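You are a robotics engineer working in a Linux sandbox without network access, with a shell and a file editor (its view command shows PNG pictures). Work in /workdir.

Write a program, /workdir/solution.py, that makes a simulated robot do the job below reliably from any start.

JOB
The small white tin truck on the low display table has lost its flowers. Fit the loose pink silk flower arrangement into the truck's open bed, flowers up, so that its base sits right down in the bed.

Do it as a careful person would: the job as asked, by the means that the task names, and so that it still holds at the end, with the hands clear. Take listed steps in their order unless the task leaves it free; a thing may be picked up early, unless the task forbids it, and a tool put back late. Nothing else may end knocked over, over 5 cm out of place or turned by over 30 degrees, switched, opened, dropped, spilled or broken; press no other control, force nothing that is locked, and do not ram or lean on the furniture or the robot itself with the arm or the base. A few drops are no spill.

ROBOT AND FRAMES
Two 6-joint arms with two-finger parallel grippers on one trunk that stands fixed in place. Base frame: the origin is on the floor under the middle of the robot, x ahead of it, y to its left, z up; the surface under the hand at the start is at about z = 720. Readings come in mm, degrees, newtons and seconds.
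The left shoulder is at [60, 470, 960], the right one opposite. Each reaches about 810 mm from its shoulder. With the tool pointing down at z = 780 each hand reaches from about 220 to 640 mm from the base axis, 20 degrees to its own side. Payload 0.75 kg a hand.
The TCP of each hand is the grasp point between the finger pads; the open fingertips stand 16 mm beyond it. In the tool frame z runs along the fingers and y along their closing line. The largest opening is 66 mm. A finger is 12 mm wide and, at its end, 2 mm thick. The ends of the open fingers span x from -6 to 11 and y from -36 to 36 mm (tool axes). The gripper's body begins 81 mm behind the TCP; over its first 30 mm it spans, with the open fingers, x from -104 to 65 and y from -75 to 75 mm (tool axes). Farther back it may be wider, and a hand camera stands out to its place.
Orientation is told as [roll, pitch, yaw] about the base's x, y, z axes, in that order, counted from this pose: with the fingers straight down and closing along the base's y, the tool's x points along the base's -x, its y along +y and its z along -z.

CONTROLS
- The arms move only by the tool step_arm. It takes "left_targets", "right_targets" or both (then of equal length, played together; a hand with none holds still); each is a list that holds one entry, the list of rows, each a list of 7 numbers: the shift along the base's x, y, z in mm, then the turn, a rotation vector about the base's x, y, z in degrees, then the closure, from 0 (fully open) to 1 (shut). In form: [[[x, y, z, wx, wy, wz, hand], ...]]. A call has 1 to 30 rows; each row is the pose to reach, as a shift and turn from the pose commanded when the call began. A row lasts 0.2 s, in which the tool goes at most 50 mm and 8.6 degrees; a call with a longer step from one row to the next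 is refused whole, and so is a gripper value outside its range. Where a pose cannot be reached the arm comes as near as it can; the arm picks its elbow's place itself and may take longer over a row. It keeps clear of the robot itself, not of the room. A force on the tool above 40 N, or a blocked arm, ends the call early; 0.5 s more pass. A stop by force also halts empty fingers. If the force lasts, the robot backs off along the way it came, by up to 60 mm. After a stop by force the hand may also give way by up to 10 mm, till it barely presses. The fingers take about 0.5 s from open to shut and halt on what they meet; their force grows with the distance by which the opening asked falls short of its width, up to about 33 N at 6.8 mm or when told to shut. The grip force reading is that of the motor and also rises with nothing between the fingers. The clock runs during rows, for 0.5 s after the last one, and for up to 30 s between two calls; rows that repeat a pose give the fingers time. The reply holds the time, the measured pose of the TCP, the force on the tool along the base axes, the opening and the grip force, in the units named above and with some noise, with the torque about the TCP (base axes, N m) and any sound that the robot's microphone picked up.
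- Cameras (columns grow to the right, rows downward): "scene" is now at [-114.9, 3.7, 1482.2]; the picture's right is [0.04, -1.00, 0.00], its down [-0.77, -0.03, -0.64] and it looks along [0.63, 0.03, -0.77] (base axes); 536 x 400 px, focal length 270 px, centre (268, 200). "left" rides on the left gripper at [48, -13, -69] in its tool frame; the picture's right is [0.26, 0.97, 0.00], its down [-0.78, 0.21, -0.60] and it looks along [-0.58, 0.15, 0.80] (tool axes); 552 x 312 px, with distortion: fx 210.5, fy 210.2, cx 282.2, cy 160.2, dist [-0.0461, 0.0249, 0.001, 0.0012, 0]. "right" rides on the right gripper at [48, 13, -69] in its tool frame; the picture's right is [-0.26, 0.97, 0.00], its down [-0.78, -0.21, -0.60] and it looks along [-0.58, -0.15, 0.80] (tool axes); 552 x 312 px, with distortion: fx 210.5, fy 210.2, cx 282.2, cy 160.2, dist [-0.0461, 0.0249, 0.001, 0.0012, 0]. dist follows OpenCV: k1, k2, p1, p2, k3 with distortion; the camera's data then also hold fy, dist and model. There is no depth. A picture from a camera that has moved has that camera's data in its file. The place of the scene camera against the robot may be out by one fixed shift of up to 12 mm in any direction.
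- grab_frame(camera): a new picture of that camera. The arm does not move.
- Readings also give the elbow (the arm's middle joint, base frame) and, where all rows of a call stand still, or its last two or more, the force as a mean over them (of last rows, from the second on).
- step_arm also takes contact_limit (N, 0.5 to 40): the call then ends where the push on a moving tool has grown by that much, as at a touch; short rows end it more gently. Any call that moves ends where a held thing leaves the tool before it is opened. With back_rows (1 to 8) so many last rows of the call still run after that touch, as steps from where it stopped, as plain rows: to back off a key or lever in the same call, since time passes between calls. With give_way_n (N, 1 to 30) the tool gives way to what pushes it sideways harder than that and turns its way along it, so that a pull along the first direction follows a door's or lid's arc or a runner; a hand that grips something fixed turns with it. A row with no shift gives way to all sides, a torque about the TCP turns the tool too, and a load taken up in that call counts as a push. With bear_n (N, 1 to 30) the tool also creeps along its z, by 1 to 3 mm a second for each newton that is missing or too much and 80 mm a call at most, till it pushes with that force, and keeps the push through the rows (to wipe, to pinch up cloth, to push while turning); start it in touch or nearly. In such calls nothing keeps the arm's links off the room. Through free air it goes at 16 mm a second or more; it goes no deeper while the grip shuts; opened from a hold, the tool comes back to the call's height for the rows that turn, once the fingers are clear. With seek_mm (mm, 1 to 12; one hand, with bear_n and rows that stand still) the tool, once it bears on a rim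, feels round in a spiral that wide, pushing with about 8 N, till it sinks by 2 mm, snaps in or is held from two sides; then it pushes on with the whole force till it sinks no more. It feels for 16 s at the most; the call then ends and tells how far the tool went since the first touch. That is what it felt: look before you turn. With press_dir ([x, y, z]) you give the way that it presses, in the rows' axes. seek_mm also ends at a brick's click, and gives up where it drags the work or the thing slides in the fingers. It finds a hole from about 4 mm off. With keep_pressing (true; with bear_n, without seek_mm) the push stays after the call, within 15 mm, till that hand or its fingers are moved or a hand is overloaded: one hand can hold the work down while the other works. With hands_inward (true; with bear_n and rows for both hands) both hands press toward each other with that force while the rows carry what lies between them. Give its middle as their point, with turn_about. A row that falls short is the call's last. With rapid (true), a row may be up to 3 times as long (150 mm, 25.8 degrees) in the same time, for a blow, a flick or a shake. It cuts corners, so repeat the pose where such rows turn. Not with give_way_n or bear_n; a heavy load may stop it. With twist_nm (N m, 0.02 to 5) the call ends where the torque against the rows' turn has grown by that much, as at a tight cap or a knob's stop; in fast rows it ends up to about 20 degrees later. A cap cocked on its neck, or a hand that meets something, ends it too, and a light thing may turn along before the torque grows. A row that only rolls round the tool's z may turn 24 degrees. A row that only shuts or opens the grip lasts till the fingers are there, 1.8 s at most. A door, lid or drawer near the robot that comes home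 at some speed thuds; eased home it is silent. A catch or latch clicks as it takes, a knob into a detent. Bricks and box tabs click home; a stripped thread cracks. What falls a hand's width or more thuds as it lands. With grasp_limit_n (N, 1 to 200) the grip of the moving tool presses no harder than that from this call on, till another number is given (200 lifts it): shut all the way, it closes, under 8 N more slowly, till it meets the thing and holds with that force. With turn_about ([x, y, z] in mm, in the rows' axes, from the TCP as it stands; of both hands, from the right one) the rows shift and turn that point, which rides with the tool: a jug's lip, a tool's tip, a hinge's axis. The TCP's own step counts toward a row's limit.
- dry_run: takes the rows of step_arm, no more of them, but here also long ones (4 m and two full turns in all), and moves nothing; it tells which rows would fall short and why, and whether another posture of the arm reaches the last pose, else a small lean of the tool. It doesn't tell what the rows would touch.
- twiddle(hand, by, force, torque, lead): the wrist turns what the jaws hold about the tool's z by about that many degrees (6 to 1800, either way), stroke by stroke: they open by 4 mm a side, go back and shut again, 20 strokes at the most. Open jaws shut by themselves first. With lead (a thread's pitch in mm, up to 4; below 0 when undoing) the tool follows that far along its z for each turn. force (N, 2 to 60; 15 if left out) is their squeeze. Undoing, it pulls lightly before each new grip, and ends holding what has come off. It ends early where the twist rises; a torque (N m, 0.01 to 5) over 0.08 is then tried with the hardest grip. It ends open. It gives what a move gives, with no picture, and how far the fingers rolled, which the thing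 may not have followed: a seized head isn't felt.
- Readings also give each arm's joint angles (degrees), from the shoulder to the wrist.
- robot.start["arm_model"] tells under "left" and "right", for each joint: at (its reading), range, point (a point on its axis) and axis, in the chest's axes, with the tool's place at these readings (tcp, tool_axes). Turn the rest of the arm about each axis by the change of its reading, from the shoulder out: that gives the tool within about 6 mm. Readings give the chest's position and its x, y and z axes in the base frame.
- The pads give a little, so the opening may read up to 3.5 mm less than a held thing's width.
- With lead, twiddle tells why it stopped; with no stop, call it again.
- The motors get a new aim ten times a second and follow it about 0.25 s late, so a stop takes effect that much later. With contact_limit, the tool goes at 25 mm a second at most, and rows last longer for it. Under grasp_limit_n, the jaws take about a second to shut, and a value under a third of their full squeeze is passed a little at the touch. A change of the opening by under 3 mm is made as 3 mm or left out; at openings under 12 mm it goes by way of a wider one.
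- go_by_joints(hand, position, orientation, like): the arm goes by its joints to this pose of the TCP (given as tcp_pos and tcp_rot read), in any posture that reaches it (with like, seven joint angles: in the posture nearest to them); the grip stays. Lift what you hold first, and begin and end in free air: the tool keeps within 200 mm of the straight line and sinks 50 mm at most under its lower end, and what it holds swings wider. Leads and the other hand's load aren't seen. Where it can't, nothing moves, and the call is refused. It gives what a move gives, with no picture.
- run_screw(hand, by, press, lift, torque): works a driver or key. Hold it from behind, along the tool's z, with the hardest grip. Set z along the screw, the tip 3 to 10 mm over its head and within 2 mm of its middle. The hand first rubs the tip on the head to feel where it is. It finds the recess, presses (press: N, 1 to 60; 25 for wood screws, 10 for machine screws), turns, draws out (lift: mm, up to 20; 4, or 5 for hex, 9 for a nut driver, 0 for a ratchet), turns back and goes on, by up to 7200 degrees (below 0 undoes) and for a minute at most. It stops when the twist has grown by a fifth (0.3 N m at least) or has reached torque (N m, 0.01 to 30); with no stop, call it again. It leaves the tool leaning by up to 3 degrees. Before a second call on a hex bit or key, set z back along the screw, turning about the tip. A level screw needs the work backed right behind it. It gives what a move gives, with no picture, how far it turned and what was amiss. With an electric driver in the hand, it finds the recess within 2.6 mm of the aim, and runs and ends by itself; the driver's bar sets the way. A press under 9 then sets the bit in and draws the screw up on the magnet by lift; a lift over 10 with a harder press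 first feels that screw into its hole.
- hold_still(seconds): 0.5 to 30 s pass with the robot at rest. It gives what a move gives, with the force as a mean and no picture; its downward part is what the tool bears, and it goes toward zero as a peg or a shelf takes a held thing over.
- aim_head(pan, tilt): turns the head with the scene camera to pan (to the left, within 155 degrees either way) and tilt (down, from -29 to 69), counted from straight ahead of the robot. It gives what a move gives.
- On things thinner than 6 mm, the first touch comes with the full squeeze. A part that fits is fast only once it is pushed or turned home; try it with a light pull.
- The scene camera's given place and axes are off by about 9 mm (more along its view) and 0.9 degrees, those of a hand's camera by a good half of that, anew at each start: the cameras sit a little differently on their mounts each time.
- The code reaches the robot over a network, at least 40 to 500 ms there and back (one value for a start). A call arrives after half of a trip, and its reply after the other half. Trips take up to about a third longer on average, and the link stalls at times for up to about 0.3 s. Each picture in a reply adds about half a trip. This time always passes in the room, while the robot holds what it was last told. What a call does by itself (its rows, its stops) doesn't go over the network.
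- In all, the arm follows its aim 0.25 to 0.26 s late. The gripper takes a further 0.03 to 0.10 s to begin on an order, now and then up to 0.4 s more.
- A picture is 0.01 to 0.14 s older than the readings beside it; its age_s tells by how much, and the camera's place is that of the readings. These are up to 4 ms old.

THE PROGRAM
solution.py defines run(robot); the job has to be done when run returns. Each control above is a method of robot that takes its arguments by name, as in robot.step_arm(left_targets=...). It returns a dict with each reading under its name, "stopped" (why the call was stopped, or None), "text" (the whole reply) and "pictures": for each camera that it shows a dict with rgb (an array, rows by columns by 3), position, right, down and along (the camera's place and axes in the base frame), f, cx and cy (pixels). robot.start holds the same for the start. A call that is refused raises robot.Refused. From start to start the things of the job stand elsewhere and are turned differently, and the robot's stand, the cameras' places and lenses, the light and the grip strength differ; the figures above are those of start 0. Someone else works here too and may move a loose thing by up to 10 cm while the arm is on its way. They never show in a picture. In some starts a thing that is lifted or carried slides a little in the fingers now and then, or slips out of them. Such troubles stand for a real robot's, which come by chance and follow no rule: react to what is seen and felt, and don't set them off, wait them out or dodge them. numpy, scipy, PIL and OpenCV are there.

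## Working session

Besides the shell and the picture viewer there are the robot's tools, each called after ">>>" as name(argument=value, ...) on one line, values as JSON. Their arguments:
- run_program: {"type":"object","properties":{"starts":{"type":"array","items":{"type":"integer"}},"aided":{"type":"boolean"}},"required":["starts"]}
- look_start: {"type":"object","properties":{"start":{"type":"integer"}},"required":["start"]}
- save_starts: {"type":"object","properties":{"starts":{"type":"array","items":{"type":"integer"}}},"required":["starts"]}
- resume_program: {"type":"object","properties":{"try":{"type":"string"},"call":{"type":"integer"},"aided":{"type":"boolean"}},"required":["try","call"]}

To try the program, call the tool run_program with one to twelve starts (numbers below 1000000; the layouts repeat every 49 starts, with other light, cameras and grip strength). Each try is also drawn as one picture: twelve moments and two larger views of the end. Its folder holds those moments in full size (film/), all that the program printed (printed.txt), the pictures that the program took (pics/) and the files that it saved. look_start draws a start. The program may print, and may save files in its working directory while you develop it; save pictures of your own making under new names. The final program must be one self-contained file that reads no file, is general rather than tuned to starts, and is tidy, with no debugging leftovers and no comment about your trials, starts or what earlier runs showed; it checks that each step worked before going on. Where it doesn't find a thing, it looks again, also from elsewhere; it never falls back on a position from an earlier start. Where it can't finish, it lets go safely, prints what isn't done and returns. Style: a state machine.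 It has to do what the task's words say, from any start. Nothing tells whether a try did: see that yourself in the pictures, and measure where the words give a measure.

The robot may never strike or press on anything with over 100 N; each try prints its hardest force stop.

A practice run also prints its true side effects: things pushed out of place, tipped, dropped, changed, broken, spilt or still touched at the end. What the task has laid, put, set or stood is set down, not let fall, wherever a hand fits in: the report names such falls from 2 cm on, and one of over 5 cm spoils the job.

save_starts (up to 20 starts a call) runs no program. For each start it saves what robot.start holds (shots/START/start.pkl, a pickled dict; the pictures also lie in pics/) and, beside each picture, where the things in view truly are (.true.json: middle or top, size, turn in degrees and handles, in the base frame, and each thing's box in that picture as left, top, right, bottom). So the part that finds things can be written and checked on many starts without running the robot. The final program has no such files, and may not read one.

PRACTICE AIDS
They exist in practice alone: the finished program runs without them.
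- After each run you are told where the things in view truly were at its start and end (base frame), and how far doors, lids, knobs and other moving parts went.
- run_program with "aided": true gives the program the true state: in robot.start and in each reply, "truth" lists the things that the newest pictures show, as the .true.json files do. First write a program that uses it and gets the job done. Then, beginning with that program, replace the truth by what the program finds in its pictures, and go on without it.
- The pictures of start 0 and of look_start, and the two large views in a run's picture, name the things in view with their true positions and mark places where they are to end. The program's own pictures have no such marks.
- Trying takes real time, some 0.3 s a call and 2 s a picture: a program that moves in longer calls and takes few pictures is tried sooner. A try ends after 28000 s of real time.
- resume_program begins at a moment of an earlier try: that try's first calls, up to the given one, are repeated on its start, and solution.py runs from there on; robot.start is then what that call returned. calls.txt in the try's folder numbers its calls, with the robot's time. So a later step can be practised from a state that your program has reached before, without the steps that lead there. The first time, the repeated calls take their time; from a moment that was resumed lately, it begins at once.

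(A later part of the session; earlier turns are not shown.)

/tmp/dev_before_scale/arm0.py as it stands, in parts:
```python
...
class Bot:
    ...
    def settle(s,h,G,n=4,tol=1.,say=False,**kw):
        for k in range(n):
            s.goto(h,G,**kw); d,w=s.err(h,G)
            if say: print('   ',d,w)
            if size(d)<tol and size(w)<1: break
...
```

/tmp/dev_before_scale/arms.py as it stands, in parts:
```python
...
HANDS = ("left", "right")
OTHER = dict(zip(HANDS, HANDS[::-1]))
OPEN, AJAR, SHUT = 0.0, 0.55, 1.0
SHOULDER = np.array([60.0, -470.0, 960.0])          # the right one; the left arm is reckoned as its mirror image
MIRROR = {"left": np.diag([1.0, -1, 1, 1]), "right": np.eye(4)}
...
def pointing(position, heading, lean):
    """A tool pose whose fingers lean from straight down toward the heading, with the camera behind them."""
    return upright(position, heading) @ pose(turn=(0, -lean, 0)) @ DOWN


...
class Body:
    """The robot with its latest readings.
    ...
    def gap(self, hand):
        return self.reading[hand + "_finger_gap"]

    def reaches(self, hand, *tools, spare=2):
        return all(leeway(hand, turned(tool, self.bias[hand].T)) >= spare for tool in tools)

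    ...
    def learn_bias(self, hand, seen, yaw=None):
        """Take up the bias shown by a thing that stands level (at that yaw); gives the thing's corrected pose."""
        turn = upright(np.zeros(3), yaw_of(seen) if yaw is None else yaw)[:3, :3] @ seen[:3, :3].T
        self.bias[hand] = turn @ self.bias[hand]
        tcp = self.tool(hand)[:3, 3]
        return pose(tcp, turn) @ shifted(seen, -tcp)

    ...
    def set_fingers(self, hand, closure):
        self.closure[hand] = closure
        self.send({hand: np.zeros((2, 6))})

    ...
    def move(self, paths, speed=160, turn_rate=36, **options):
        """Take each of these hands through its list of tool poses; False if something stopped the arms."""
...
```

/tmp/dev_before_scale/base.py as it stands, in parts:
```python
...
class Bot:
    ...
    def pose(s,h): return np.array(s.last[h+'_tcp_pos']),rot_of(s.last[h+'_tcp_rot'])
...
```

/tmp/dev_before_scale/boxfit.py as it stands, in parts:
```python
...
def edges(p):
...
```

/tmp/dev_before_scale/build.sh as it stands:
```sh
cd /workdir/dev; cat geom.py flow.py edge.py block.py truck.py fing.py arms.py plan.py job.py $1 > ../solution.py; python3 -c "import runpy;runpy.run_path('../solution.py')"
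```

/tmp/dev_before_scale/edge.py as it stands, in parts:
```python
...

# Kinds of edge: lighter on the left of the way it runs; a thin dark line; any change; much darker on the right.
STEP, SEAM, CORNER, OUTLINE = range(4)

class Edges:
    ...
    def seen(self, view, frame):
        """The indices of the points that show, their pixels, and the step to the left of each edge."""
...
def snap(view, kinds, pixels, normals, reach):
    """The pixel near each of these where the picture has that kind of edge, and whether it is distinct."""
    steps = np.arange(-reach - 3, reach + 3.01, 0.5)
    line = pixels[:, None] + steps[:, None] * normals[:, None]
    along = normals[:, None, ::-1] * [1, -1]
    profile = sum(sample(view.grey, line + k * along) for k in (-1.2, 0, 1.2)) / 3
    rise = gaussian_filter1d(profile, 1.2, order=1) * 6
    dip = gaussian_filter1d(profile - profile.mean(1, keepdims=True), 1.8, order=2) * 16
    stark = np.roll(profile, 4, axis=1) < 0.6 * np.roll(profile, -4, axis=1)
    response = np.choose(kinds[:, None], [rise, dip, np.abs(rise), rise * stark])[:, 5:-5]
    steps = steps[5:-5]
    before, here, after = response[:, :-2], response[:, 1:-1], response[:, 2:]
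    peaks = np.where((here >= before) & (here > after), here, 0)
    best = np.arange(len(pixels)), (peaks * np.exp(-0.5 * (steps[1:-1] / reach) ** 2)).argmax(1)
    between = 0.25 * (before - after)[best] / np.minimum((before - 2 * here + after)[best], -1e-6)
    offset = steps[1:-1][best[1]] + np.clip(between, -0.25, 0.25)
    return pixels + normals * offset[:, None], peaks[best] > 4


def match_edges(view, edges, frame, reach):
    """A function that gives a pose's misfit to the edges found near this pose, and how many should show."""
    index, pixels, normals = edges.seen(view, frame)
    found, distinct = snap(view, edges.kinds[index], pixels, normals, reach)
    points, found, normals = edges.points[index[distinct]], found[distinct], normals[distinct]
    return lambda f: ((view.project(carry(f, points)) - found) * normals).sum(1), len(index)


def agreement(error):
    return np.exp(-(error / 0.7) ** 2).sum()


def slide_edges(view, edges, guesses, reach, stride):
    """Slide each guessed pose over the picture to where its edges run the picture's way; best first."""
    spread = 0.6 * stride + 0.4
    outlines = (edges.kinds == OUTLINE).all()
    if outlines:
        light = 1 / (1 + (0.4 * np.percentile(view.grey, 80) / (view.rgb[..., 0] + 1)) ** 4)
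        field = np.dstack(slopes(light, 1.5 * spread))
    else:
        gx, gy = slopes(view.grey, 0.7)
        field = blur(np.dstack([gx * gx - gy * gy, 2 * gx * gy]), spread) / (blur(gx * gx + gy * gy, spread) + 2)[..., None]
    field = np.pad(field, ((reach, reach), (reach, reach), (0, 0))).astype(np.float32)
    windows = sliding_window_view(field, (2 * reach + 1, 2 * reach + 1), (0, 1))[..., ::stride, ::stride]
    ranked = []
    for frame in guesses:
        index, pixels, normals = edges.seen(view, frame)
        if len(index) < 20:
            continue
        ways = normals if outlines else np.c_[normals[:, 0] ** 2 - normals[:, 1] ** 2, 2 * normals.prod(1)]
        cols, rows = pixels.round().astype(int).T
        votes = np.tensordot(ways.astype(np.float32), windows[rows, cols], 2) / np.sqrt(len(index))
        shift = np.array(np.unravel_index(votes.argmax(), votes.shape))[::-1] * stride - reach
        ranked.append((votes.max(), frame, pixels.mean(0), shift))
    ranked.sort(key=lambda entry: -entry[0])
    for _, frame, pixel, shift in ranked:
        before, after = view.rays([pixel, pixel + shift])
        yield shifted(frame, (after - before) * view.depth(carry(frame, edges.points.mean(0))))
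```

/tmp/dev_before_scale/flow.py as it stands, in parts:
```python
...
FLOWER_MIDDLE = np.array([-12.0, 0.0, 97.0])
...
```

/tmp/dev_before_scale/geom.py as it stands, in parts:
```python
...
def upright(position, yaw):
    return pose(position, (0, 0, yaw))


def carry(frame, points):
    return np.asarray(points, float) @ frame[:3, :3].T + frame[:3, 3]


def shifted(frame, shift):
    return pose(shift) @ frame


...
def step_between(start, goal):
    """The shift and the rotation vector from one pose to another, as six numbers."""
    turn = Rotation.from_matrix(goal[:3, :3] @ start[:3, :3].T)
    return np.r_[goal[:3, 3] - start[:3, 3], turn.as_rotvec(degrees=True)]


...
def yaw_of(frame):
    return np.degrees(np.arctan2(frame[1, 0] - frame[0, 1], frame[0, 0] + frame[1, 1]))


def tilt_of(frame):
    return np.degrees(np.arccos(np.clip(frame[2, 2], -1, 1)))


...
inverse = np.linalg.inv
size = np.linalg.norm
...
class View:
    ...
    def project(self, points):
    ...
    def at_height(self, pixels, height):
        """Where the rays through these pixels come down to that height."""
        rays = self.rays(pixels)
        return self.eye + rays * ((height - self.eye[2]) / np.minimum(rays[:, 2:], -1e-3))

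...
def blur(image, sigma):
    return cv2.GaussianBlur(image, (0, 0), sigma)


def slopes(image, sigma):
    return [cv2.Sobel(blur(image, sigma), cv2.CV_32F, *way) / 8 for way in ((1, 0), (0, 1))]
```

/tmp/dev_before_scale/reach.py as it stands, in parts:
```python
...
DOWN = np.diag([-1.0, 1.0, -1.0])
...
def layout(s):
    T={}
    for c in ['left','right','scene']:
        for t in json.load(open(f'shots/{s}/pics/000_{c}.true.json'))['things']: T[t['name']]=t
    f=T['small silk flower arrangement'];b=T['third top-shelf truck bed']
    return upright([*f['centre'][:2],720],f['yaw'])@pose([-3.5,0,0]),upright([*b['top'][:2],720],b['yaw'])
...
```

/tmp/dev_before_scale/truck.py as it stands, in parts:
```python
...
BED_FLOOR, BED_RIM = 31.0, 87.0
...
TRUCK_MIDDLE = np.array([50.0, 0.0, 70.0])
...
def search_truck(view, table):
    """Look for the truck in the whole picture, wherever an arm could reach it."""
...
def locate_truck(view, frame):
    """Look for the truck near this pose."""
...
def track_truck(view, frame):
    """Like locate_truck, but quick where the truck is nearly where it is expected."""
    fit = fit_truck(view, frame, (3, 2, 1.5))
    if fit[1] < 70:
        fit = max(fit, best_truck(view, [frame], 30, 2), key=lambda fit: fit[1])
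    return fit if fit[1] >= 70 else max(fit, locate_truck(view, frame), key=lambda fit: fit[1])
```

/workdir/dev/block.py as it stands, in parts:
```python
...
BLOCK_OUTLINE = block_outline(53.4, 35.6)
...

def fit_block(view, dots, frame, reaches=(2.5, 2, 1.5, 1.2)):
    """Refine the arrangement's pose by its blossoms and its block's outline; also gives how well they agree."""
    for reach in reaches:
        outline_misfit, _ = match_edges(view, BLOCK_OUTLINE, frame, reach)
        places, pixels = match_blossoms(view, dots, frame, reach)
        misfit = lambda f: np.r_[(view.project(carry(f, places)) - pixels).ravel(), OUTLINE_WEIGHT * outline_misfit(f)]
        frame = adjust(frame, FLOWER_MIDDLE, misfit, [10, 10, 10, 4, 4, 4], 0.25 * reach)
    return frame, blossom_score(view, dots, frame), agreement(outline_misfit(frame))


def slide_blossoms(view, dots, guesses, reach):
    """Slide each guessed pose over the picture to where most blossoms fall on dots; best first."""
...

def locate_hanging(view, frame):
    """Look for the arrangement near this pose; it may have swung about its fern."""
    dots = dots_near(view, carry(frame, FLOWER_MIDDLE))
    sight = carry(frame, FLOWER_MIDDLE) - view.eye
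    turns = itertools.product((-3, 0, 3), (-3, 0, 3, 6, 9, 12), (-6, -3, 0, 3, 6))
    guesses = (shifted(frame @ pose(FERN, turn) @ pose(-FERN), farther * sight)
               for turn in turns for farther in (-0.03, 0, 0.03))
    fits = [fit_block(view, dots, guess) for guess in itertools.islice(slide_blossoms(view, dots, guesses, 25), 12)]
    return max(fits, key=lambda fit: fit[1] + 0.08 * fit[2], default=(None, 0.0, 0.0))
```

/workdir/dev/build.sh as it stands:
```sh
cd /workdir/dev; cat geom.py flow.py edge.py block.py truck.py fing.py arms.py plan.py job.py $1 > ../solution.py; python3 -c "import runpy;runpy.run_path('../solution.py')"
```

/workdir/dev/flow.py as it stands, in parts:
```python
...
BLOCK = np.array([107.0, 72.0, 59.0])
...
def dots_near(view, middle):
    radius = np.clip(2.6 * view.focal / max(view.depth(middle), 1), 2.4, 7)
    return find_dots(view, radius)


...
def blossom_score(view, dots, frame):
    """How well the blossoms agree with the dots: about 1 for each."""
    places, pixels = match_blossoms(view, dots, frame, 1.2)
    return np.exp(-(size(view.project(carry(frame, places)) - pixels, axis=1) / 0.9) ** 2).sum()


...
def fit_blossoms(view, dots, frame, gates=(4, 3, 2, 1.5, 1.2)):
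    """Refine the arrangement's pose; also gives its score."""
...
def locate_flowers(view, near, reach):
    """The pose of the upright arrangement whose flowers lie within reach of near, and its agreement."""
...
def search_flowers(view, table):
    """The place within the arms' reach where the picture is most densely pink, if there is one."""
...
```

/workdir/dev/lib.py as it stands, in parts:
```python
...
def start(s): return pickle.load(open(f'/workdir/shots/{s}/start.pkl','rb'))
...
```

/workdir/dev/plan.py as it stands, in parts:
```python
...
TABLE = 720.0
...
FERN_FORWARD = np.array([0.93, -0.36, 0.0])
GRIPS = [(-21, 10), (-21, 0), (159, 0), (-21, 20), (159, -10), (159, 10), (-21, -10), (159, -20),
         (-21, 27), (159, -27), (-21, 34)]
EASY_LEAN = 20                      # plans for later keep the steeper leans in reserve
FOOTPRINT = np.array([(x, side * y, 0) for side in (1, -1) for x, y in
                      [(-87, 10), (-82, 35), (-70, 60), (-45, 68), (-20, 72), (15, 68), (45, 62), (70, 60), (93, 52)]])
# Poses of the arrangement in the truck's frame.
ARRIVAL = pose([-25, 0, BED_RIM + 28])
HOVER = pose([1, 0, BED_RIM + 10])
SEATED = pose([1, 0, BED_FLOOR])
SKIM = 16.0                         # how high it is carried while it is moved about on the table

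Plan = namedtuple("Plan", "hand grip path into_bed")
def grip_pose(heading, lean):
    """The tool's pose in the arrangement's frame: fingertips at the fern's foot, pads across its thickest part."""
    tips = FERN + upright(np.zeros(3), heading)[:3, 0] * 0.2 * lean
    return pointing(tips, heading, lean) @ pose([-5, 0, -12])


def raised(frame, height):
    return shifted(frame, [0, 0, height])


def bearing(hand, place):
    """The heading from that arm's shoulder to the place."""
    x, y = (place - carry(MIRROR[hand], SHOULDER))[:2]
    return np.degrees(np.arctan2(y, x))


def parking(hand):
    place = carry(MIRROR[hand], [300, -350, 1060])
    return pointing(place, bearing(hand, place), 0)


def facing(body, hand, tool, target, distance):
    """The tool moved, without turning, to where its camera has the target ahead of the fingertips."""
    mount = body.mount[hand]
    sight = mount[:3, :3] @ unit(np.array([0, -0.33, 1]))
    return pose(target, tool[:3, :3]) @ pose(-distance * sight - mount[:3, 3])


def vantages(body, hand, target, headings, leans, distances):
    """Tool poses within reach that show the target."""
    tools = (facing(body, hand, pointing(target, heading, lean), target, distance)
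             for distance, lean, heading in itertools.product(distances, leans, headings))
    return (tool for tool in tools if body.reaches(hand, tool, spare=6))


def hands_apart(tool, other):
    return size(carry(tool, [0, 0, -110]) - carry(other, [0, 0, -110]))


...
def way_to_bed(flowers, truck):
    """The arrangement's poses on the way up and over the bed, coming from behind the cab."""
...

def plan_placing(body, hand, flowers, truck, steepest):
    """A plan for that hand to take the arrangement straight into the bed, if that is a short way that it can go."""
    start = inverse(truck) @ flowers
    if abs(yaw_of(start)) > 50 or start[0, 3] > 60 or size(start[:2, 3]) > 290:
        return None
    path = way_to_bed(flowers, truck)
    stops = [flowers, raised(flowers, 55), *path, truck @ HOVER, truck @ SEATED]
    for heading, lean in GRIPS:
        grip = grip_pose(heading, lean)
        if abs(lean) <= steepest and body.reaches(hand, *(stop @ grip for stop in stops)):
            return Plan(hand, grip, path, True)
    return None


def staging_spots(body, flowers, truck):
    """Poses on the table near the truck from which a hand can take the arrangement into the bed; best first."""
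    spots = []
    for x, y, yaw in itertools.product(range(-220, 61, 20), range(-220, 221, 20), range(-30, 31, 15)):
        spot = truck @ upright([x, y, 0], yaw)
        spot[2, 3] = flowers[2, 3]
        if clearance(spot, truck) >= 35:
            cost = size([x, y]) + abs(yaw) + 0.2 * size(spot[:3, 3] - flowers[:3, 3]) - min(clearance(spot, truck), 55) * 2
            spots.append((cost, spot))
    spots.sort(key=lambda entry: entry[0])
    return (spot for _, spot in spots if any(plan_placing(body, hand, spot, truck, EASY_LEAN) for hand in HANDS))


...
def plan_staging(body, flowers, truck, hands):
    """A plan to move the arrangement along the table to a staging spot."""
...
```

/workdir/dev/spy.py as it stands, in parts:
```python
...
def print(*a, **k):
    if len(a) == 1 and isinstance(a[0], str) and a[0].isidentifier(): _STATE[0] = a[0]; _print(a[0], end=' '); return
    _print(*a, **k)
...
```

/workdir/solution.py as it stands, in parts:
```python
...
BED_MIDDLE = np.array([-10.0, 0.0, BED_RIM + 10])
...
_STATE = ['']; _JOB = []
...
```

```bash
cd /workdir; cat > /tmp/p.py <<'E'
import sys; sys.path.insert(0,'dev')
from lib import *
class R: start=start(0)
b=Body(R); seen=set()
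for s in range(49):
    F,T=layout(s); k=tuple(T[:2,3])
    if k in seen: continue
    seen.add(k); out=[]
    for h in HANDS:
        out.append([(hd,l) for hd,l in GRIPS if all(b.reaches(h,T@p@grip_pose(hd,l)) for p in (ARRIVAL,HOVER,SEATED))])
    print(s,k,'L',out[0]); 
    g=grip_pose(-21,20)
    for lean in (28,34,40):
      line=[]
      for az in (45,55,65):
        for d in (260,290,320,380):
            W=facing(b,'right',pointing([0,0,0],yaw_of(T)+az,lean),carry(T,[-10,0,125]),d)
            ap=min(hands_apart(W,T@p@g) for p in (ARRIVAL,SEATED))
            if b.reaches('right',W,spare=6) and ap>=215: 
                e=carry(inverse(T),(W@b.mount['right'])[:3,3])-[0,0,95]-FLOWER_MIDDLE
                line.append('az%d d%d ap%.0f el%.0f r%.0f'%(az,d,ap,np.degrees(np.arctan2(e[2],size(e[:2]))),size(e))); break
      if s in (0,47) or k in ((517,0),(417,100),(517,100),(417,0)): print('    ',lean,line)
E
python3 /tmp/p.py
```

```text
0 (np.float64(467.0), np.float64(50.0)) L [(-21, 10), (-21, 0), (159, 0), (-21, 20), (159, -10), (159, -20), (-21, 27), (159, -27), (-21, 34)]
     28 ['az45 d380 ap230 el36 r334', 'az55 d380 ap244 el36 r335', 'az65 d380 ap258 el36 r335']
     34 ['az45 d380 ap250 el29 r340', 'az55 d380 ap264 el29 r341', 'az65 d320 ap229 el27 r282']
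     40 ['az45 d320 ap220 el20 r288', 'az55 d320 ap235 el20 r288', 'az65 d290 ap228 el19 r259']
1 (np.float64(417.0), np.float64(50.0)) L [(-21, 10), (-21, 0), (159, 0), (-21, 20), (159, -10), (159, 10), (-21, -10), (159, -20), (-21, 27), (159, -27), (-21, 34)]
2 (np.float64(517.0), np.float64(100.0)) L [(-21, 10), (-21, 0), (159, 0), (-21, 20), (159, -10), (159, -20), (-21, 27), (159, -27), (-21, 34)]
     28 ['az45 d380 ap230 el36 r334', 'az55 d380 ap244 el36 r335', 'az65 d380 ap258 el36 r335']
     34 ['az45 d380 ap250 el29 r340', 'az55 d380 ap264 el29 r341', 'az65 d320 ap229 el27 r282']
     40 ['az45 d320 ap220 el20 r288', 'az55 d320 ap235 el20 r288', 'az65 d290 ap228 el19 r259']
5 (np.float64(467.0), np.float64(100.0)) L [(-21, 10), (-21, 0), (159, 0), (-21, 20), (159, -10), (159, 10), (-21, -10), (159, -20), (-21, 27), (159, -27), (-21, 34)]
6 (np.float64(517.0), np.float64(50.0)) L [(-21, 10), (-21, 20), (159, -10), (159, -20), (-21, 27), (159, -27), (-21, 34)]
7 (np.float64(517.0), np.float64(0.0)) L [(-21, 20), (159, -20), (-21, 27), (159, -27), (-21, 34)]
     28 ['az45 d380 ap230 el36 r334', 'az55 d380 ap244 el36 r335', 'az65 d380 ap258 el36 r335']
     34 ['az45 d380 ap250 el29 r340', 'az55 d380 ap264 el29 r341', 'az65 d320 ap229 el27 r282']
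     40 ['az45 d320 ap220 el20 r288', 'az55 d320 ap235 el20 r288', 'az65 d290 ap228 el19 r259']
10 (np.float64(467.0), np.float64(0.0)) L [(-21, 10), (-21, 20), (159, -10), (159, -20), (-21, 27), (159, -27), (-21, 34)]
35 (np.float64(417.0), np.float64(0.0)) L [(-21, 10), (-21, 0), (159, 0), (-21, 20), (159, -10), (159, -20), (-21, 27), (159, -27), (-21, 34)]
     28 ['az45 d380 ap230 el36 r334', 'az55 d380 ap244 el36 r335', 'az65 d380 ap258 el36 r335']
     34 ['az45 d380 ap250 el29 r340', 'az55 d380 ap264 el29 r341', 'az65 d320 ap229 el27 r282']
     40 ['az45 d320 ap220 el20 r288', 'az55 d320 ap235 el20 r288', 'az65 d290 ap228 el19 r259']
47 (np.float64(260.0), np.float64(401.0)) L [(-21, 10), (-21, 0), (159, 0), (-21, 20), (159, -10), (159, 10), (-21, -10), (159, -20), (-21, 27), (159, -27), (-21, 34)]
     28 []
     34 []
     40 ['az45 d380 ap271 el22 r347']
```

```bash
cd /workdir; python3 - <<'E'
s=open('dev/plan.py').read()
s=s.replace('''GRIPS = [(-21, 10), (-21, 0), (159, 0), (-21, 20), (159, -10), (159, 10), (-21, -10), (159, -20),
         (-21, 27), (159, -27), (-21, 34)]
EASY_LEAN = 20                      # plans for later keep the steeper leans in reserve
''','''PLACING_GRIPS = [(-21, 10), (-21, 15), (-21, 20), (-21, 0), (-21, 26)]
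GRIPS = PLACING_GRIPS + [(159, 0), (159, -10), (159, 10), (-21, -10), (159, -20), (159, -27), (-21, 34)]
PLACER, WATCHER = HANDS             # one hand lowers the arrangement into the bed, the other one's camera guides it
''')
s=s.replace('''ARRIVAL = pose([-25, 0, BED_RIM + 28])
HOVER = pose([1, 0, BED_RIM + 10])
SEATED = pose([1, 0, BED_FLOOR])''','''ARRIVAL = pose([-22, 0, BED_RIM + 33])
HOVER = pose([0.5, 0, BED_RIM + 7])
SEATED = pose([0.5, 0, BED_FLOOR])''')
s=s.replace('''def plan_placing(body, hand, flowers, truck, steepest):
    """A plan for that hand to take the arrangement straight into the bed, if that is a short way that it can go."""''','''def plan_placing(body, flowers, truck, spare=2):
    """A plan to take the arrangement straight into the bed, if that is a short way that the placer can go."""''')
s=s.replace('''    for heading, lean in GRIPS:
        grip = grip_pose(heading, lean)
        if abs(lean) <= steepest and body.reaches(hand, *(stop @ grip for stop in stops)):
            return Plan(hand, grip, path, True)''','''    for grip in itertools.starmap(grip_pose, PLACING_GRIPS):
        if body.reaches(PLACER, *(stop @ grip for stop in stops), spare=spare):
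            return Plan(PLACER, grip, path, True)''')
s=s.replace("if any(plan_placing(body, hand, spot, truck, EASY_LEAN) for hand in HANDS))","if plan_placing(body, spot, truck, spare=14))")
s=s.replace("from which a hand can take","from which the placer can take")
s+='''

def plan_watch(body, plan, truck):
    """Where the watcher looks at the bed from, and where it waits till the flowers are out of its way."""
    headings = yaw_of(truck) + np.array([55, 62, 48, 40])
    for watch in vantages(body, WATCHER, carry(truck, BED_MIDDLE), headings, (40, 45, 50), (305, 330, 360, 390)):
        if min(hands_apart(watch, truck @ stop @ plan.grip) for stop in (ARRIVAL, SEATED)) < 222:
            continue
        for swing in range(0, 61, 5):
            standby = upright(SHOULDER, -swing) @ shifted(watch, -SHOULDER)
            if min(hands_apart(standby, stop @ plan.grip) for stop in (raised(plan.path[0], -100), *plan.path[:2])) > 250:
                return watch, standby
    return None
'''
s=s.replace("SKIM = 16.0 ","BED_MIDDLE = np.array([-10.0, 0.0, BED_RIM + 22])\nSKIM = 16.0 ")
open('dev/plan.py','w').write(s)
E
cat > dev/job.py <<'E'


# ---------------------------------------------------------------- the job

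BLOCK_CORNERS = np.array([(x, y, 0) for x in (-0.5, 0.5) for y in (-0.5, 0.5)]) * BLOCK
GOOD_TRUCK, GOOD_BLOSSOMS = 42, 5.5         # scores from which a fit is believed
FERN_THICKNESS = 7.7, 9.5           # the gap between fingers that have the fern by its thickest part
LEAST_HOLD = 4.0                    # the fingers stay at least this far apart while they hold the fern


class Stuck(Exception):
    """The job can't go on."""


class Job:
    """A state machine: each state is a method that returns the next one."""

    def __init__(self, robot):
        self.body = Body(robot)
        self.visits = Counter()
        self.truck = None           # the truck's pose as the scene camera has it
        self.truck_for = {}         # the same as each arm's own readings have it
        self.spot = None            # roughly where the flowers were last seen
        self.hand = None            # the hand that is at work
        self.flowers = None         # the arrangement's pose as that hand last saw it
        self.plan = None
        self.grip = None            # the tool's pose in the frame of the arrangement that it holds
        self.poor_grasps = 0
        self.grip_offset = 0        # how far along the fern the next grasp is moved after a poor one
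        self.watch = None           # the pose from which the watcher's camera looks at the bed
        self.seen = None            # the arrangement's pose in the truck's frame as the watcher last saw it

    def run(self):
        state = self.survey
        while state:
            self.visits[state.__name__] += 1
            if self.visits[state.__name__] > 16:
                raise Stuck(f"the step '{state.__name__}' keeps failing")
            state = state()

    # ------------------------------------------------------------ helpers

    def park(self, *hands):
        for hand in hands:
            self.body.closure[hand] = OPEN
        self.body.move({hand: [parking(hand)] for hand in hands}, speed=200)

    def go_and_look(self, hand, tool):
        self.body.closure[hand] = OPEN
        self.body.move({hand: [tool]}, speed=200)
        return self.body.look(hand)

    def overviews(self):
        """Pictures of the table, from ever more places."""
        yield self.body.look("scene")
        for pan in (0, 30, -30):
            self.body.robot.aim_head(pan=pan, tilt=50)
            yield self.body.look("scene")
        for hand in HANDS:
            yield self.go_and_look(hand, parking(hand) @ pose(turn=(0, -15, 0)))

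    def close_views(self, hand, target, leans, distances):
        """Pictures of the target by that hand's camera, from up to three sides."""
        for swing in (0, 30, -30):
            heading = bearing(hand, target) + swing
            for tool in itertools.islice(vantages(self.body, hand, target, [heading], leans, distances), 1):
                yield self.go_and_look(hand, tool)

    def see_flowers(self, view, near, expected=None):
        """Take the standing arrangement's pose from this picture; False if it isn't found."""
        frame, score = (None, 0) if expected is None else fit_blossoms(view, dots_near(view, near), expected)
        if score < GOOD_BLOSSOMS + 3:
            frame, score = max((frame, score), locate_flowers(view, near, 120), key=lambda fit: fit[1])
        if score < GOOD_BLOSSOMS:
            return False
        self.flowers = self.body.learn_bias(self.hand, frame)
        self.spot = carry(self.flowers, FLOWER_MIDDLE)
        return True

    def holding(self):
        return self.body.gap(self.hand) >= LEAST_HOLD

    def held(self):
        """The pose of the arrangement that the hand holds."""
        return self.body.tool(self.hand) @ inverse(self.grip)

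    def bring(self, *stops, speed=40):
        """Slowly take the held arrangement through these poses in the truck's frame."""
        tools = [self.truck_for[PLACER] @ stop @ self.grip for stop in stops]
        return self.body.move({PLACER: tools}, speed=speed, turn_rate=15)

    def let_go(self):
        """Free the fern and rise straight off it."""
        self.spot = carry(self.held(), FLOWER_MIDDLE)
        self.body.set_fingers(self.hand, AJAR)
        self.body.move({self.hand: [raised(self.body.tool(self.hand), 55)]}, speed=80)
        self.body.set_fingers(self.hand, OPEN)

    def watch_bed(self, expected):
        """Let the watcher see the arrangement's pose in the truck's frame; False if it doesn't."""
        view = self.body.look(WATCHER)
        truck, score = track_truck(view, self.truck_for[WATCHER])
        if score < GOOD_TRUCK:
            return False
        self.truck_for[WATCHER] = self.body.learn_bias(WATCHER, truck, yaw_of(self.truck))
        flowers, score = locate_hanging(view, truck @ expected, carry(truck, [0, 0, BED_RIM])[2])
        if score < GOOD_BLOSSOMS:
            return False
        self.seen = inverse(truck) @ flowers
        return True

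    def watch_held(self):
        """Watch the held arrangement, and take up how it sits in the fingers and where the truck stands."""
        if not self.watch_bed(inverse(self.truck_for[PLACER]) @ self.held()):
            return False
        tool = self.body.tool(PLACER)
        held = pose(tool[:3, 3], (self.truck_for[PLACER] @ self.seen)[:3, :3]) @ pose(-self.grip[:3, 3])
        self.grip, self.truck_for[PLACER] = inverse(held) @ tool, held @ inverse(self.seen)
        return True

    # ------------------------------------------------------------ states

    def survey(self):
        """With the hands out of the way, find the truck and the flowers."""
        self.park(*HANDS)
        self.spot = None
        for view in self.overviews():
            if self.truck is None:
                truck, score = search_truck(view, TABLE)
                if score >= GOOD_TRUCK:
                    middle = view.at_height(view.project(carry(truck, TRUCK_MIDDLE)), TABLE + TRUCK_MIDDLE[2])[0]
                    self.truck = upright(middle, yaw_of(truck)) @ pose(-TRUCK_MIDDLE)
            if self.spot is None:
                self.spot = search_flowers(view, TABLE)
            if self.truck is not None and self.spot is not None:
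                self.hand = max(HANDS, key=lambda hand: -size(self.spot - carry(MIRROR[hand], SHOULDER)))
                return self.look if self.truck_for else self.sight_truck
        raise Stuck("the truck wasn't found" if self.truck is None else "the flowers weren't found")

    def sight_truck(self):
        """Let each hand see where the truck stands by its own readings."""
        for hand in (OTHER[self.hand], self.hand):
            for view in self.close_views(hand, carry(self.truck, BED_MIDDLE), (25, 35, 45), (320, 380, 440)):
                truck, score = locate_truck(view, self.truck)
                if score >= GOOD_TRUCK:
                    self.truck_for[hand] = self.body.learn_bias(hand, truck, yaw_of(self.truck))
                    break
            else:
                self.truck, self.truck_for = None, {}
                return self.survey
            if hand != self.hand:
                self.park(hand)
        return self.look

    def look(self):
        """Find the arrangement's pose from above."""
        for view in self.close_views(self.hand, self.spot, (0, 12, 24, 36), (200, 240)):
            if self.see_flowers(view, self.spot):
                return self.choose
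        return self.survey

    def choose(self):
        """Plan to take the arrangement into the bed, or else to a spot from where that can be done."""
        body, hand, other = self.body, self.hand, OTHER[self.hand]
        truck = self.truck_for[hand]
        self.plan = (plan_placing(body, self.flowers, truck, spare=2 if hand == PLACER else 8)
                     or plan_staging(body, self.flowers, truck, (hand, other)))
        if self.plan is None:
            raise Stuck("no hand can reach the arrangement's fern")
        if self.plan.hand != hand:
            self.spot = carry(self.truck_for[other] @ inverse(truck), self.spot)
            self.park(hand)
            self.hand = other
            return self.look
        if self.plan.into_bed:
            places = plan_watch(body, self.plan, self.truck_for[WATCHER])
            if places is None:
                raise Stuck("the other hand finds no place to watch the bed from")
            self.watch, standby = places
            body.move({WATCHER: [standby]}, speed=200)
        return self.approach

    def approach(self):
        """Look again from close by, with the hand already turned for the grasp."""
        planned = self.flowers
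        view = self.go_and_look(self.hand, facing(self.body, self.hand, planned @ self.plan.grip, self.spot, 175))
        if not self.see_flowers(view, self.spot, planned):
            return self.look
        moved = step_between(planned, self.flowers)
        return self.choose if size(moved[:3]) > 30 or abs(moved[5]) > 12 else self.grasp

    def grasp(self):
        """Put the fingers down on both sides of the fern and shut them; the gap tells how well they have it."""
        body, hand = self.body, self.hand
        self.grip = shifted(self.plan.grip, self.grip_offset * FERN_FORWARD)
        goal = self.flowers @ self.grip
        body.closure[hand] = AJAR
        body.move({hand: [raised(goal, 38)]})
        body.settle(hand, goal)
        if size((goal - body.tool(hand))[:3, 3]) < 9:
            body.set_fingers(hand, SHUT)
            self.grip = inverse(self.flowers) @ body.tool(hand)
            gap, (thin, thick) = body.gap(hand), FERN_THICKNESS
            if thin - 0.6 * self.poor_grasps <= gap <= thick + 2 * self.poor_grasps and self.holding():
                self.poor_grasps = self.grip_offset = 0
                return self.lift_over_bed if self.plan.into_bed else self.stage
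            self.poor_grasps += 1
            self.grip_offset = np.clip(self.grip_offset + (3 if gap < thin else -4), -6, 6) if gap > 6.2 else 0
        self.let_go()
        return self.approach

    def stage(self):
        """Move the arrangement just over the table to the planned spot and set it down."""
        body, hand = self.body, self.hand
        height = self.flowers[2, 3] - self.plan.path[0][2, 3]
        stops = [self.flowers] + [raised(stop, height) for stop in self.plan.path[1:]]
        body.move({hand: [raised(stop, SKIM) @ self.grip for stop in stops]})
        if self.holding():
            resting = self.held()
            body.settle(hand, raised(resting, self.flowers[2, 3] + 1 - resting[2, 3]) @ self.grip)
        self.let_go()
        return self.look

    def lift_over_bed(self):
        """Carry the arrangement over the bed while the watcher comes in."""
        path = way_to_bed(self.flowers, self.truck_for[PLACER])
        self.body.move({PLACER: [stop @ self.grip for stop in path], WATCHER: [self.watch]})
        return self.align

    def align(self):
        """Bring the block level and square just over the bed's opening."""
        if not self.holding():
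            return self.recover
        if not self.watch_held():
            return self.align
        corners = carry(self.seen, BLOCK_CORNERS)
        off = np.abs(corners - carry(HOVER, BLOCK_CORNERS)).max(0)
        if (off < [2.2, 2.2, 5.0]).all():
            return self.lower
        lack = HOVER[2, 3] - 3 - corners[:, 2].min()
        self.bring(*[raised(self.seen, lack)] * (lack > 0), HOVER)
        return self.align

    def lower(self):
        """Lower the block by a step, and see that it went down."""
        height = self.seen[2, 3]
        step = min(height - BED_FLOOR + 1, 12 if height > BED_RIM - 12 else 18)
        self.bring(raised(SEATED, height - step - BED_FLOOR), speed=30)
        if not self.holding():
            return self.recover
        if not self.watch_held():
            return self.recover
        if self.seen[2, 3] < BED_FLOOR + 3:
            return self.release
        if height - self.seen[2, 3] < 0.3 * step:
            self.bring(raised(self.seen, 15))
            return self.align
        return self.lower

    def release(self):
        self.let_go()
        self.watch_bed(SEATED)
        self.park(*HANDS)
        return None

    def recover(self):
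        self.body.look(OTHER[self.hand])
        self.let_go()
        self.park(*HANDS)
        return None


def run(robot):
    try:
        Job(robot).run()
    except Stuck as reason:
        print("Not done:", reason)
E
python3 - <<'E'
s=open('/workdir/dev/block.py').read()
s=s.replace('''def fit_block(view, dots, frame, reaches=(2.5, 2, 1.5, 1.2)):
    """Refine the arrangement's pose by its blossoms and its block's outline; also gives how well they agree."""
    for reach in reaches:
        outline_misfit, _ = match_edges(view, BLOCK_OUTLINE, frame, reach)
''','''def fit_block(view, dots, frame, rim):
    """Refine the arrangement's pose by its blossoms and by its block's outline above the rim's height."""
    for reach in (2.5, 2, 1.5, 1.2):
        outline_misfit, _ = match_edges(view, BLOCK_OUTLINE, frame, reach, lowest=rim + 4)
''')
s=s.replace("def locate_hanging(view, frame):","def locate_hanging(view, frame, rim):")
s=s.replace('''    fits = [fit_block(view, dots, guess) for guess in itertools.islice(slide_blossoms(view, dots, guesses, 25), 12)]
    return max(fits, key=lambda fit: fit[1] + 0.08 * fit[2], default=(None, 0.0, 0.0))''','''    slid = itertools.islice(slide_blossoms(view, dots, guesses, 25), 12)
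    return max((fit_block(view, dots, guess, rim) for guess in slid), key=lambda fit: fit[1], default=(None, 0.0))''')
s=s.replace("return frame, blossom_score(view, dots, frame), agreement(outline_misfit(frame))","return frame, blossom_score(view, dots, frame) + 0.03 * agreement(outline_misfit(frame))")
open('/workdir/dev/block.py','w').write(s)
s=open('/workdir/dev/edge.py').read()
s=s.replace('''def match_edges(view, edges, frame, reach):''','''def match_edges(view, edges, frame, reach, lowest=0):''')
s=s.replace('''    points, found, normals = edges.points[index[distinct]]''','''    distinct &= carry(frame, edges.points[index])[:, 2] > lowest
    points, found, normals = edges.points[index[distinct]]''')
s=s.replace('''# Kinds of edge: lighter on the left of the way it runs; a thin dark line; any change; much darker on the right.
STEP, SEAM, CORNER, OUTLINE = range(4)''','''# Kinds of edge: lighter on the left of the way it runs; a thin dark line; any change.
STEP, SEAM, CORNER = range(3)''')
s=s.replace('''    stark = np.roll(profile, 4, axis=1) < 0.6 * np.roll(profile, -4, axis=1)
''','').replace("[rise, dip, np.abs(rise), rise * stark]","[rise, dip, np.abs(rise)]")
s=s.replace('''    outlines = (edges.kinds == OUTLINE).all()
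    if outlines:
        light = 1 / (1 + (0.4 * np.percentile(view.grey, 80) / (view.rgb[..., 0] + 1)) ** 4)
        field = np.dstack(slopes(light, 1.5 * spread))
    else:
        gx, gy = slopes(view.grey, 0.7)
        field = blur(''','''    gx, gy = slopes(view.grey, 0.7)
    field = blur(''').replace("ways = normals if outlines else np.c_","ways = np.c_")
open('/workdir/dev/edge.py','w').write(s)
E
cat > dev/spy.py <<'E'


import pickle as _pickle, time as _time, functools as _ft
_run = run
_LOG = []; _STATE = ['']; _JOB = []; _OUT = []
def _say(*a): print(*a, end=' ')
def _f(x, n=1): return '[' + ' '.join(('%.' + str(n) + 'f') % v for v in x) + ']'
def _six(F): return step_between(np.eye(4), F)
def _tr(truth):
    out = {}
    for t in truth or []:
        if 'flower arr' in t['name']: out['F'] = t
        if t['name'].endswith('truck bed'): out['B'] = t
        if t['name'] == 'small tin truck': out['T'] = t
    return out
class _Robot:
    def __init__(s, r): s.r = r; s.start = r.start; s.Refused = r.Refused; s.last = r.start
    def __getattr__(s, name):
        def call(**kw):
            s.last = getattr(s.r, name)(**kw)
            if s.last.get('stopped'): _say('[STOP: %s]' % s.last['stopped'][:90])
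            return s.last
        return call
_look = Body.look
def _spy_look(self, camera):
    v = _look(self, camera); r = self.robot.last; t = _tr(r.get('truth')); j = _JOB[-1]
    snap = dict(hand=j.hand, truck=j.truck, truck_for=dict(j.truck_for), flowers=j.flowers, grip=j.grip, spot=j.spot,
                tools={h: j.body.tool(h) for h in HANDS}, bias=dict(j.body.bias), mount=dict(j.body.mount))
    _LOG.append(dict(tag=_STATE[0], cam=camera, pic=r['pictures'][camera], frame=v.frame, truth=t, job=snap, time=self.reading.get('time_s'),
                     read={k: x for k, x in self.reading.items() if k not in ('pictures', 'text', 'arm_model', 'truth')}))
    _say('#%d%s' % (len(_LOG) - 1, camera[0]))
    return v
Body.look = _spy_look
def _truth():
    t = _LOG[-1]['truth']
    if 'F' not in t: return ''
    f = t['F']
    if 'B' not in t: return 'true %s y%d t%d' % (_f(f['centre'], 0), f['yaw'], f['tilt'])
    B = t['B']
    return 'true %s y%d t%d B%s' % (_f(carry(inverse(upright([*B['top'][:2], 720], B['yaw'])), f['centre']) - [3, 0, 73], 0), f['yaw'] - B['yaw'], f['tilt'], _f([*B['top'], B['yaw']], 0))
_init = Job.__init__
def _spy_init(self, robot): _init(self, robot); _JOB.append(self)
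Job.__init__ = _spy_init
def _wrap_state(name):
    fn = getattr(Job, name)
    @_ft.wraps(fn)
    def w(self):
        _STATE[0] = name; _say('\n%s@%.0f' % (name, self.body.reading.get('time_s', 0)))
        nxt = fn(self)
        if name == 'choose': p = self.plan; _say(p.hand, p.into_bed, round(yaw_of(p.grip @ DOWN)), round(tilt_of(p.grip @ DOWN)))
        if name in ('look', 'approach'): _say(_truth())
        if name in ('lift_over_bed',): _say('gap', self.body.gap(self.hand))
        return nxt
    setattr(Job, name, w)
for _n in [n for n in vars(Job) if not n.startswith('_')][[n for n in vars(Job) if not n.startswith('_')].index('survey'):]: _wrap_state(_n)
def _wrap_score(name, tag):
    fn = globals()[name]
    def w(*a, **k):
        r = fn(*a, **k); _say('%s%.0f' % (tag, r[1]) if tag == 'T' else '%s%.1f' % (tag, r[1])); return r
    globals()[name] = w
for _n, _t in (('track_truck', 'T'), ('locate_hanging', 'H'), ('locate_flowers', 'F')): _wrap_score(_n, _t)
_wb = Job.watch_bed
def _spy_wb(self, expected):
    ok = _wb(self, expected)
    if ok: _say(_f(_six(self.seen)), 'c' + _f(carry(self.seen, [3, 0, 73]) - [3, 0, 73], 0))
    _say(_truth(), 'g%.1f' % self.body.gap(PLACER))
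    return ok
Job.watch_bed = _spy_wb
_sf = Body.set_fingers
def _spy_sf(self, hand, closure):
    if closure == AJAR: _say('g%.1f>' % self.gap(hand))
    _sf(self, hand, closure)
    if closure == SHUT: _say('gap %.1f' % self.gap(hand))
Body.set_fingers = _spy_sf
def run(robot):
    np.set_printoptions(suppress=True, linewidth=200)
    try: _run(_Robot(robot))
    finally: _pickle.dump(_LOG, open('log.pkl', 'wb'))
E
sh dev/build.sh spy.py
cat > dev/tplan.py <<'E'
import sys; sys.path.insert(0,'dev')
from lib import *
class R: start=start(0)
b=Body(R)
for s in range(49):
    F,T=layout(s); t0=time.time()
    p=plan_placing(b,F,T,8) or plan_staging(b,F,T,('right','left')); msg=''
    if p and not p.into_bed:
        S=inverse(T)@p.path[-1]; msg='stage %s %d,%d -> %s %d'%(p.hand,yaw_of(p.grip@DOWN),tilt_of(p.grip@DOWN),S[:2,3].round(),yaw_of(S)); p=plan_placing(b,p.path[-1],T,8)
    w=p and plan_watch(b,p,T)
    print(s,msg,p and 'lean %d'%round(tilt_of(p.grip@DOWN)),w and (round(yaw_of(w[0]@DOWN)),round(tilt_of(w[0]@DOWN)),round(size((w[0]@b.mount['right'])[:3,3]-carry(T,BED_MIDDLE)))),'%.1fs'%(time.time()-t0))
E
python3 dev/tplan.py
```

```text
0 stage right 159,0 -> [-140. -160.] -15 lean 20 (55, 40, 305) 0.4s
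1 stage right -21,9 -> [-100. -180.] -15 lean 26 (55, 40, 305) 0.5s
2 stage right -21,9 -> [-120. -180.] 0 lean 26 (55, 40, 305) 0.4s
3 stage right 159,0 -> [-140. -160.] -15 lean 20 (55, 40, 305) 0.7s
4 stage right -21,9 -> [-140. -160.] -15 lean 20 (55, 40, 305) 0.8s
5 stage right 159,0 -> [ -80. -180.] 0 lean 26 (55, 40, 305) 0.4s
6 stage right -21,9 -> [-140. -160.] -15 lean 26 (55, 40, 305) 0.8s
7 stage right -21,9 -> [-200.  -40.] 0 lean 20 (55, 40, 305) 0.7s
8 stage right -21,0 -> [-100. -180.] -15 lean 26 (55, 40, 305) 0.5s
9 stage right -21,9 -> [-140. -160.] -15 lean 26 (55, 40, 305) 0.6s
10 stage right 159,0 -> [-140. -140.] -29 lean 26 (55, 40, 305) 0.6s
11 stage right -21,9 -> [-100. -180.] 0 lean 20 (55, 40, 305) 0.3s
12 stage right -21,9 -> [-100. -180.] 0 lean 20 (55, 40, 305) 0.3s
13 stage right 159,0 -> [-140. -160.] -15 lean 20 (55, 40, 305) 0.4s
14 stage right 159,0 -> [-140. -140.] -29 lean 26 (55, 40, 305) 0.7s
15 stage right 159,0 -> [-100. -180.] -15 lean 26 (55, 40, 305) 0.6s
16 stage right -21,9 -> [-100. -180.] 0 lean 20 (55, 40, 305) 0.3s
17 stage right -21,9 -> [-200.  -40.] 0 lean 20 (55, 40, 305) 0.8s
18 stage right -21,9 -> [-100. -180.] -15 lean 26 (55, 40, 305) 0.4s
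19 stage right 159,0 -> [-120. -180.] 0 lean 26 (55, 40, 305) 0.4s
20 stage right -21,9 -> [-100. -180.] 0 lean 20 (55, 40, 305) 0.3s
21 stage right -21,9 -> [-140. -160.] -14 lean 20 (55, 40, 305) 0.7s
22 stage right -21,9 -> [-140. -160.] -15 lean 20 (55, 40, 305) 0.5s
23 stage right -21,9 -> [-100. -180.] 0 lean 20 (55, 40, 305) 0.3s
24 stage right -21,9 -> [-140. -160.] -15 lean 26 (55, 40, 305) 0.6s
25 stage right -21,9 -> [-100. -180.] -15 lean 26 (55, 40, 305) 0.5s
26 stage right 159,0 -> [-140. -140.] -30 lean 26 (55, 40, 305) 1.0s
27 stage right -21,9 -> [-100. -180.] 0 lean 20 (55, 40, 305) 0.4s
28 stage right 159,0 -> [-100. -180.] -15 lean 26 (55, 40, 305) 0.6s
29 stage right -21,9 -> [-100. -180.] 0 lean 20 (55, 40, 305) 0.4s
30 stage right -21,9 -> [-140. -160.] -15 lean 20 (55, 40, 305) 0.8s
31 stage right 159,0 -> [-140. -160.] -15 lean 20 (55, 40, 305) 0.6s
32 stage right -21,9 -> [-120. -180.] 0 lean 26 (55, 40, 305) 0.4s
33 stage right -21,9 -> [-140. -160.] -15 lean 20 (55, 40, 305) 0.4s
34 stage right -21,9 -> [-140. -140.] -29 lean 26 (55, 40, 305) 0.7s
35  None None 1.4s
36 stage right -21,9 -> [-140. -160.] -15 lean 20 (55, 40, 305) 0.9s
37 stage right -21,9 -> [-140. -160.] -15 lean 20 (55, 40, 305) 0.8s
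38 stage right -21,9 -> [-140. -160.] -15 lean 20 (55, 40, 305) 0.9s
39 stage right -21,9 -> [-140. -160.] -15 lean 20 (55, 40, 305) 0.7s
40 stage right 159,0 -> [-140. -160.] -15 lean 26 (55, 40, 305) 0.6s
41 stage right -21,9 -> [-140. -160.] -15 lean 20 (55, 40, 305) 0.7s
42 stage right 159,0 -> [-140. -160.] -15 lean 20 (55, 40, 305) 0.8s
43 stage right -21,9 -> [-140. -160.] -15 lean 26 (55, 40, 305) 0.7s
44 stage right 159,0 -> [-140. -140.] -29 lean 26 (55, 40, 305) 0.7s
45 stage right 159,0 -> [-140. -160.] -15 lean 20 (55, 40, 305) 0.4s
46 stage right -21,9 -> [-120. -180.] 0 lean 26 (55, 40, 305) 0.4s
47  lean 10 (93, 45, 305) 0.0s
48 stage right -21,9 -> [-140. -160.] -15 lean 26 (55, 40, 305) 0.7s
```

```bash
cd /workdir; python3 - <<'E'
s=open('dev/plan.py').read()
s=s.replace("    return (spot for _, spot in spots if plan_placing(body, spot, truck, spare=14))","    return (spot for spare in (14, 7) for _, spot in spots if plan_placing(body, spot, truck, spare))")
open('dev/plan.py','w').write(s)
E
sh dev/build.sh spy.py; python3 dev/tplan.py | grep -E "^(35|47) "
```

```text
35  None None 1.3s
47  lean 10 (93, 45, 305) 0.0s
```

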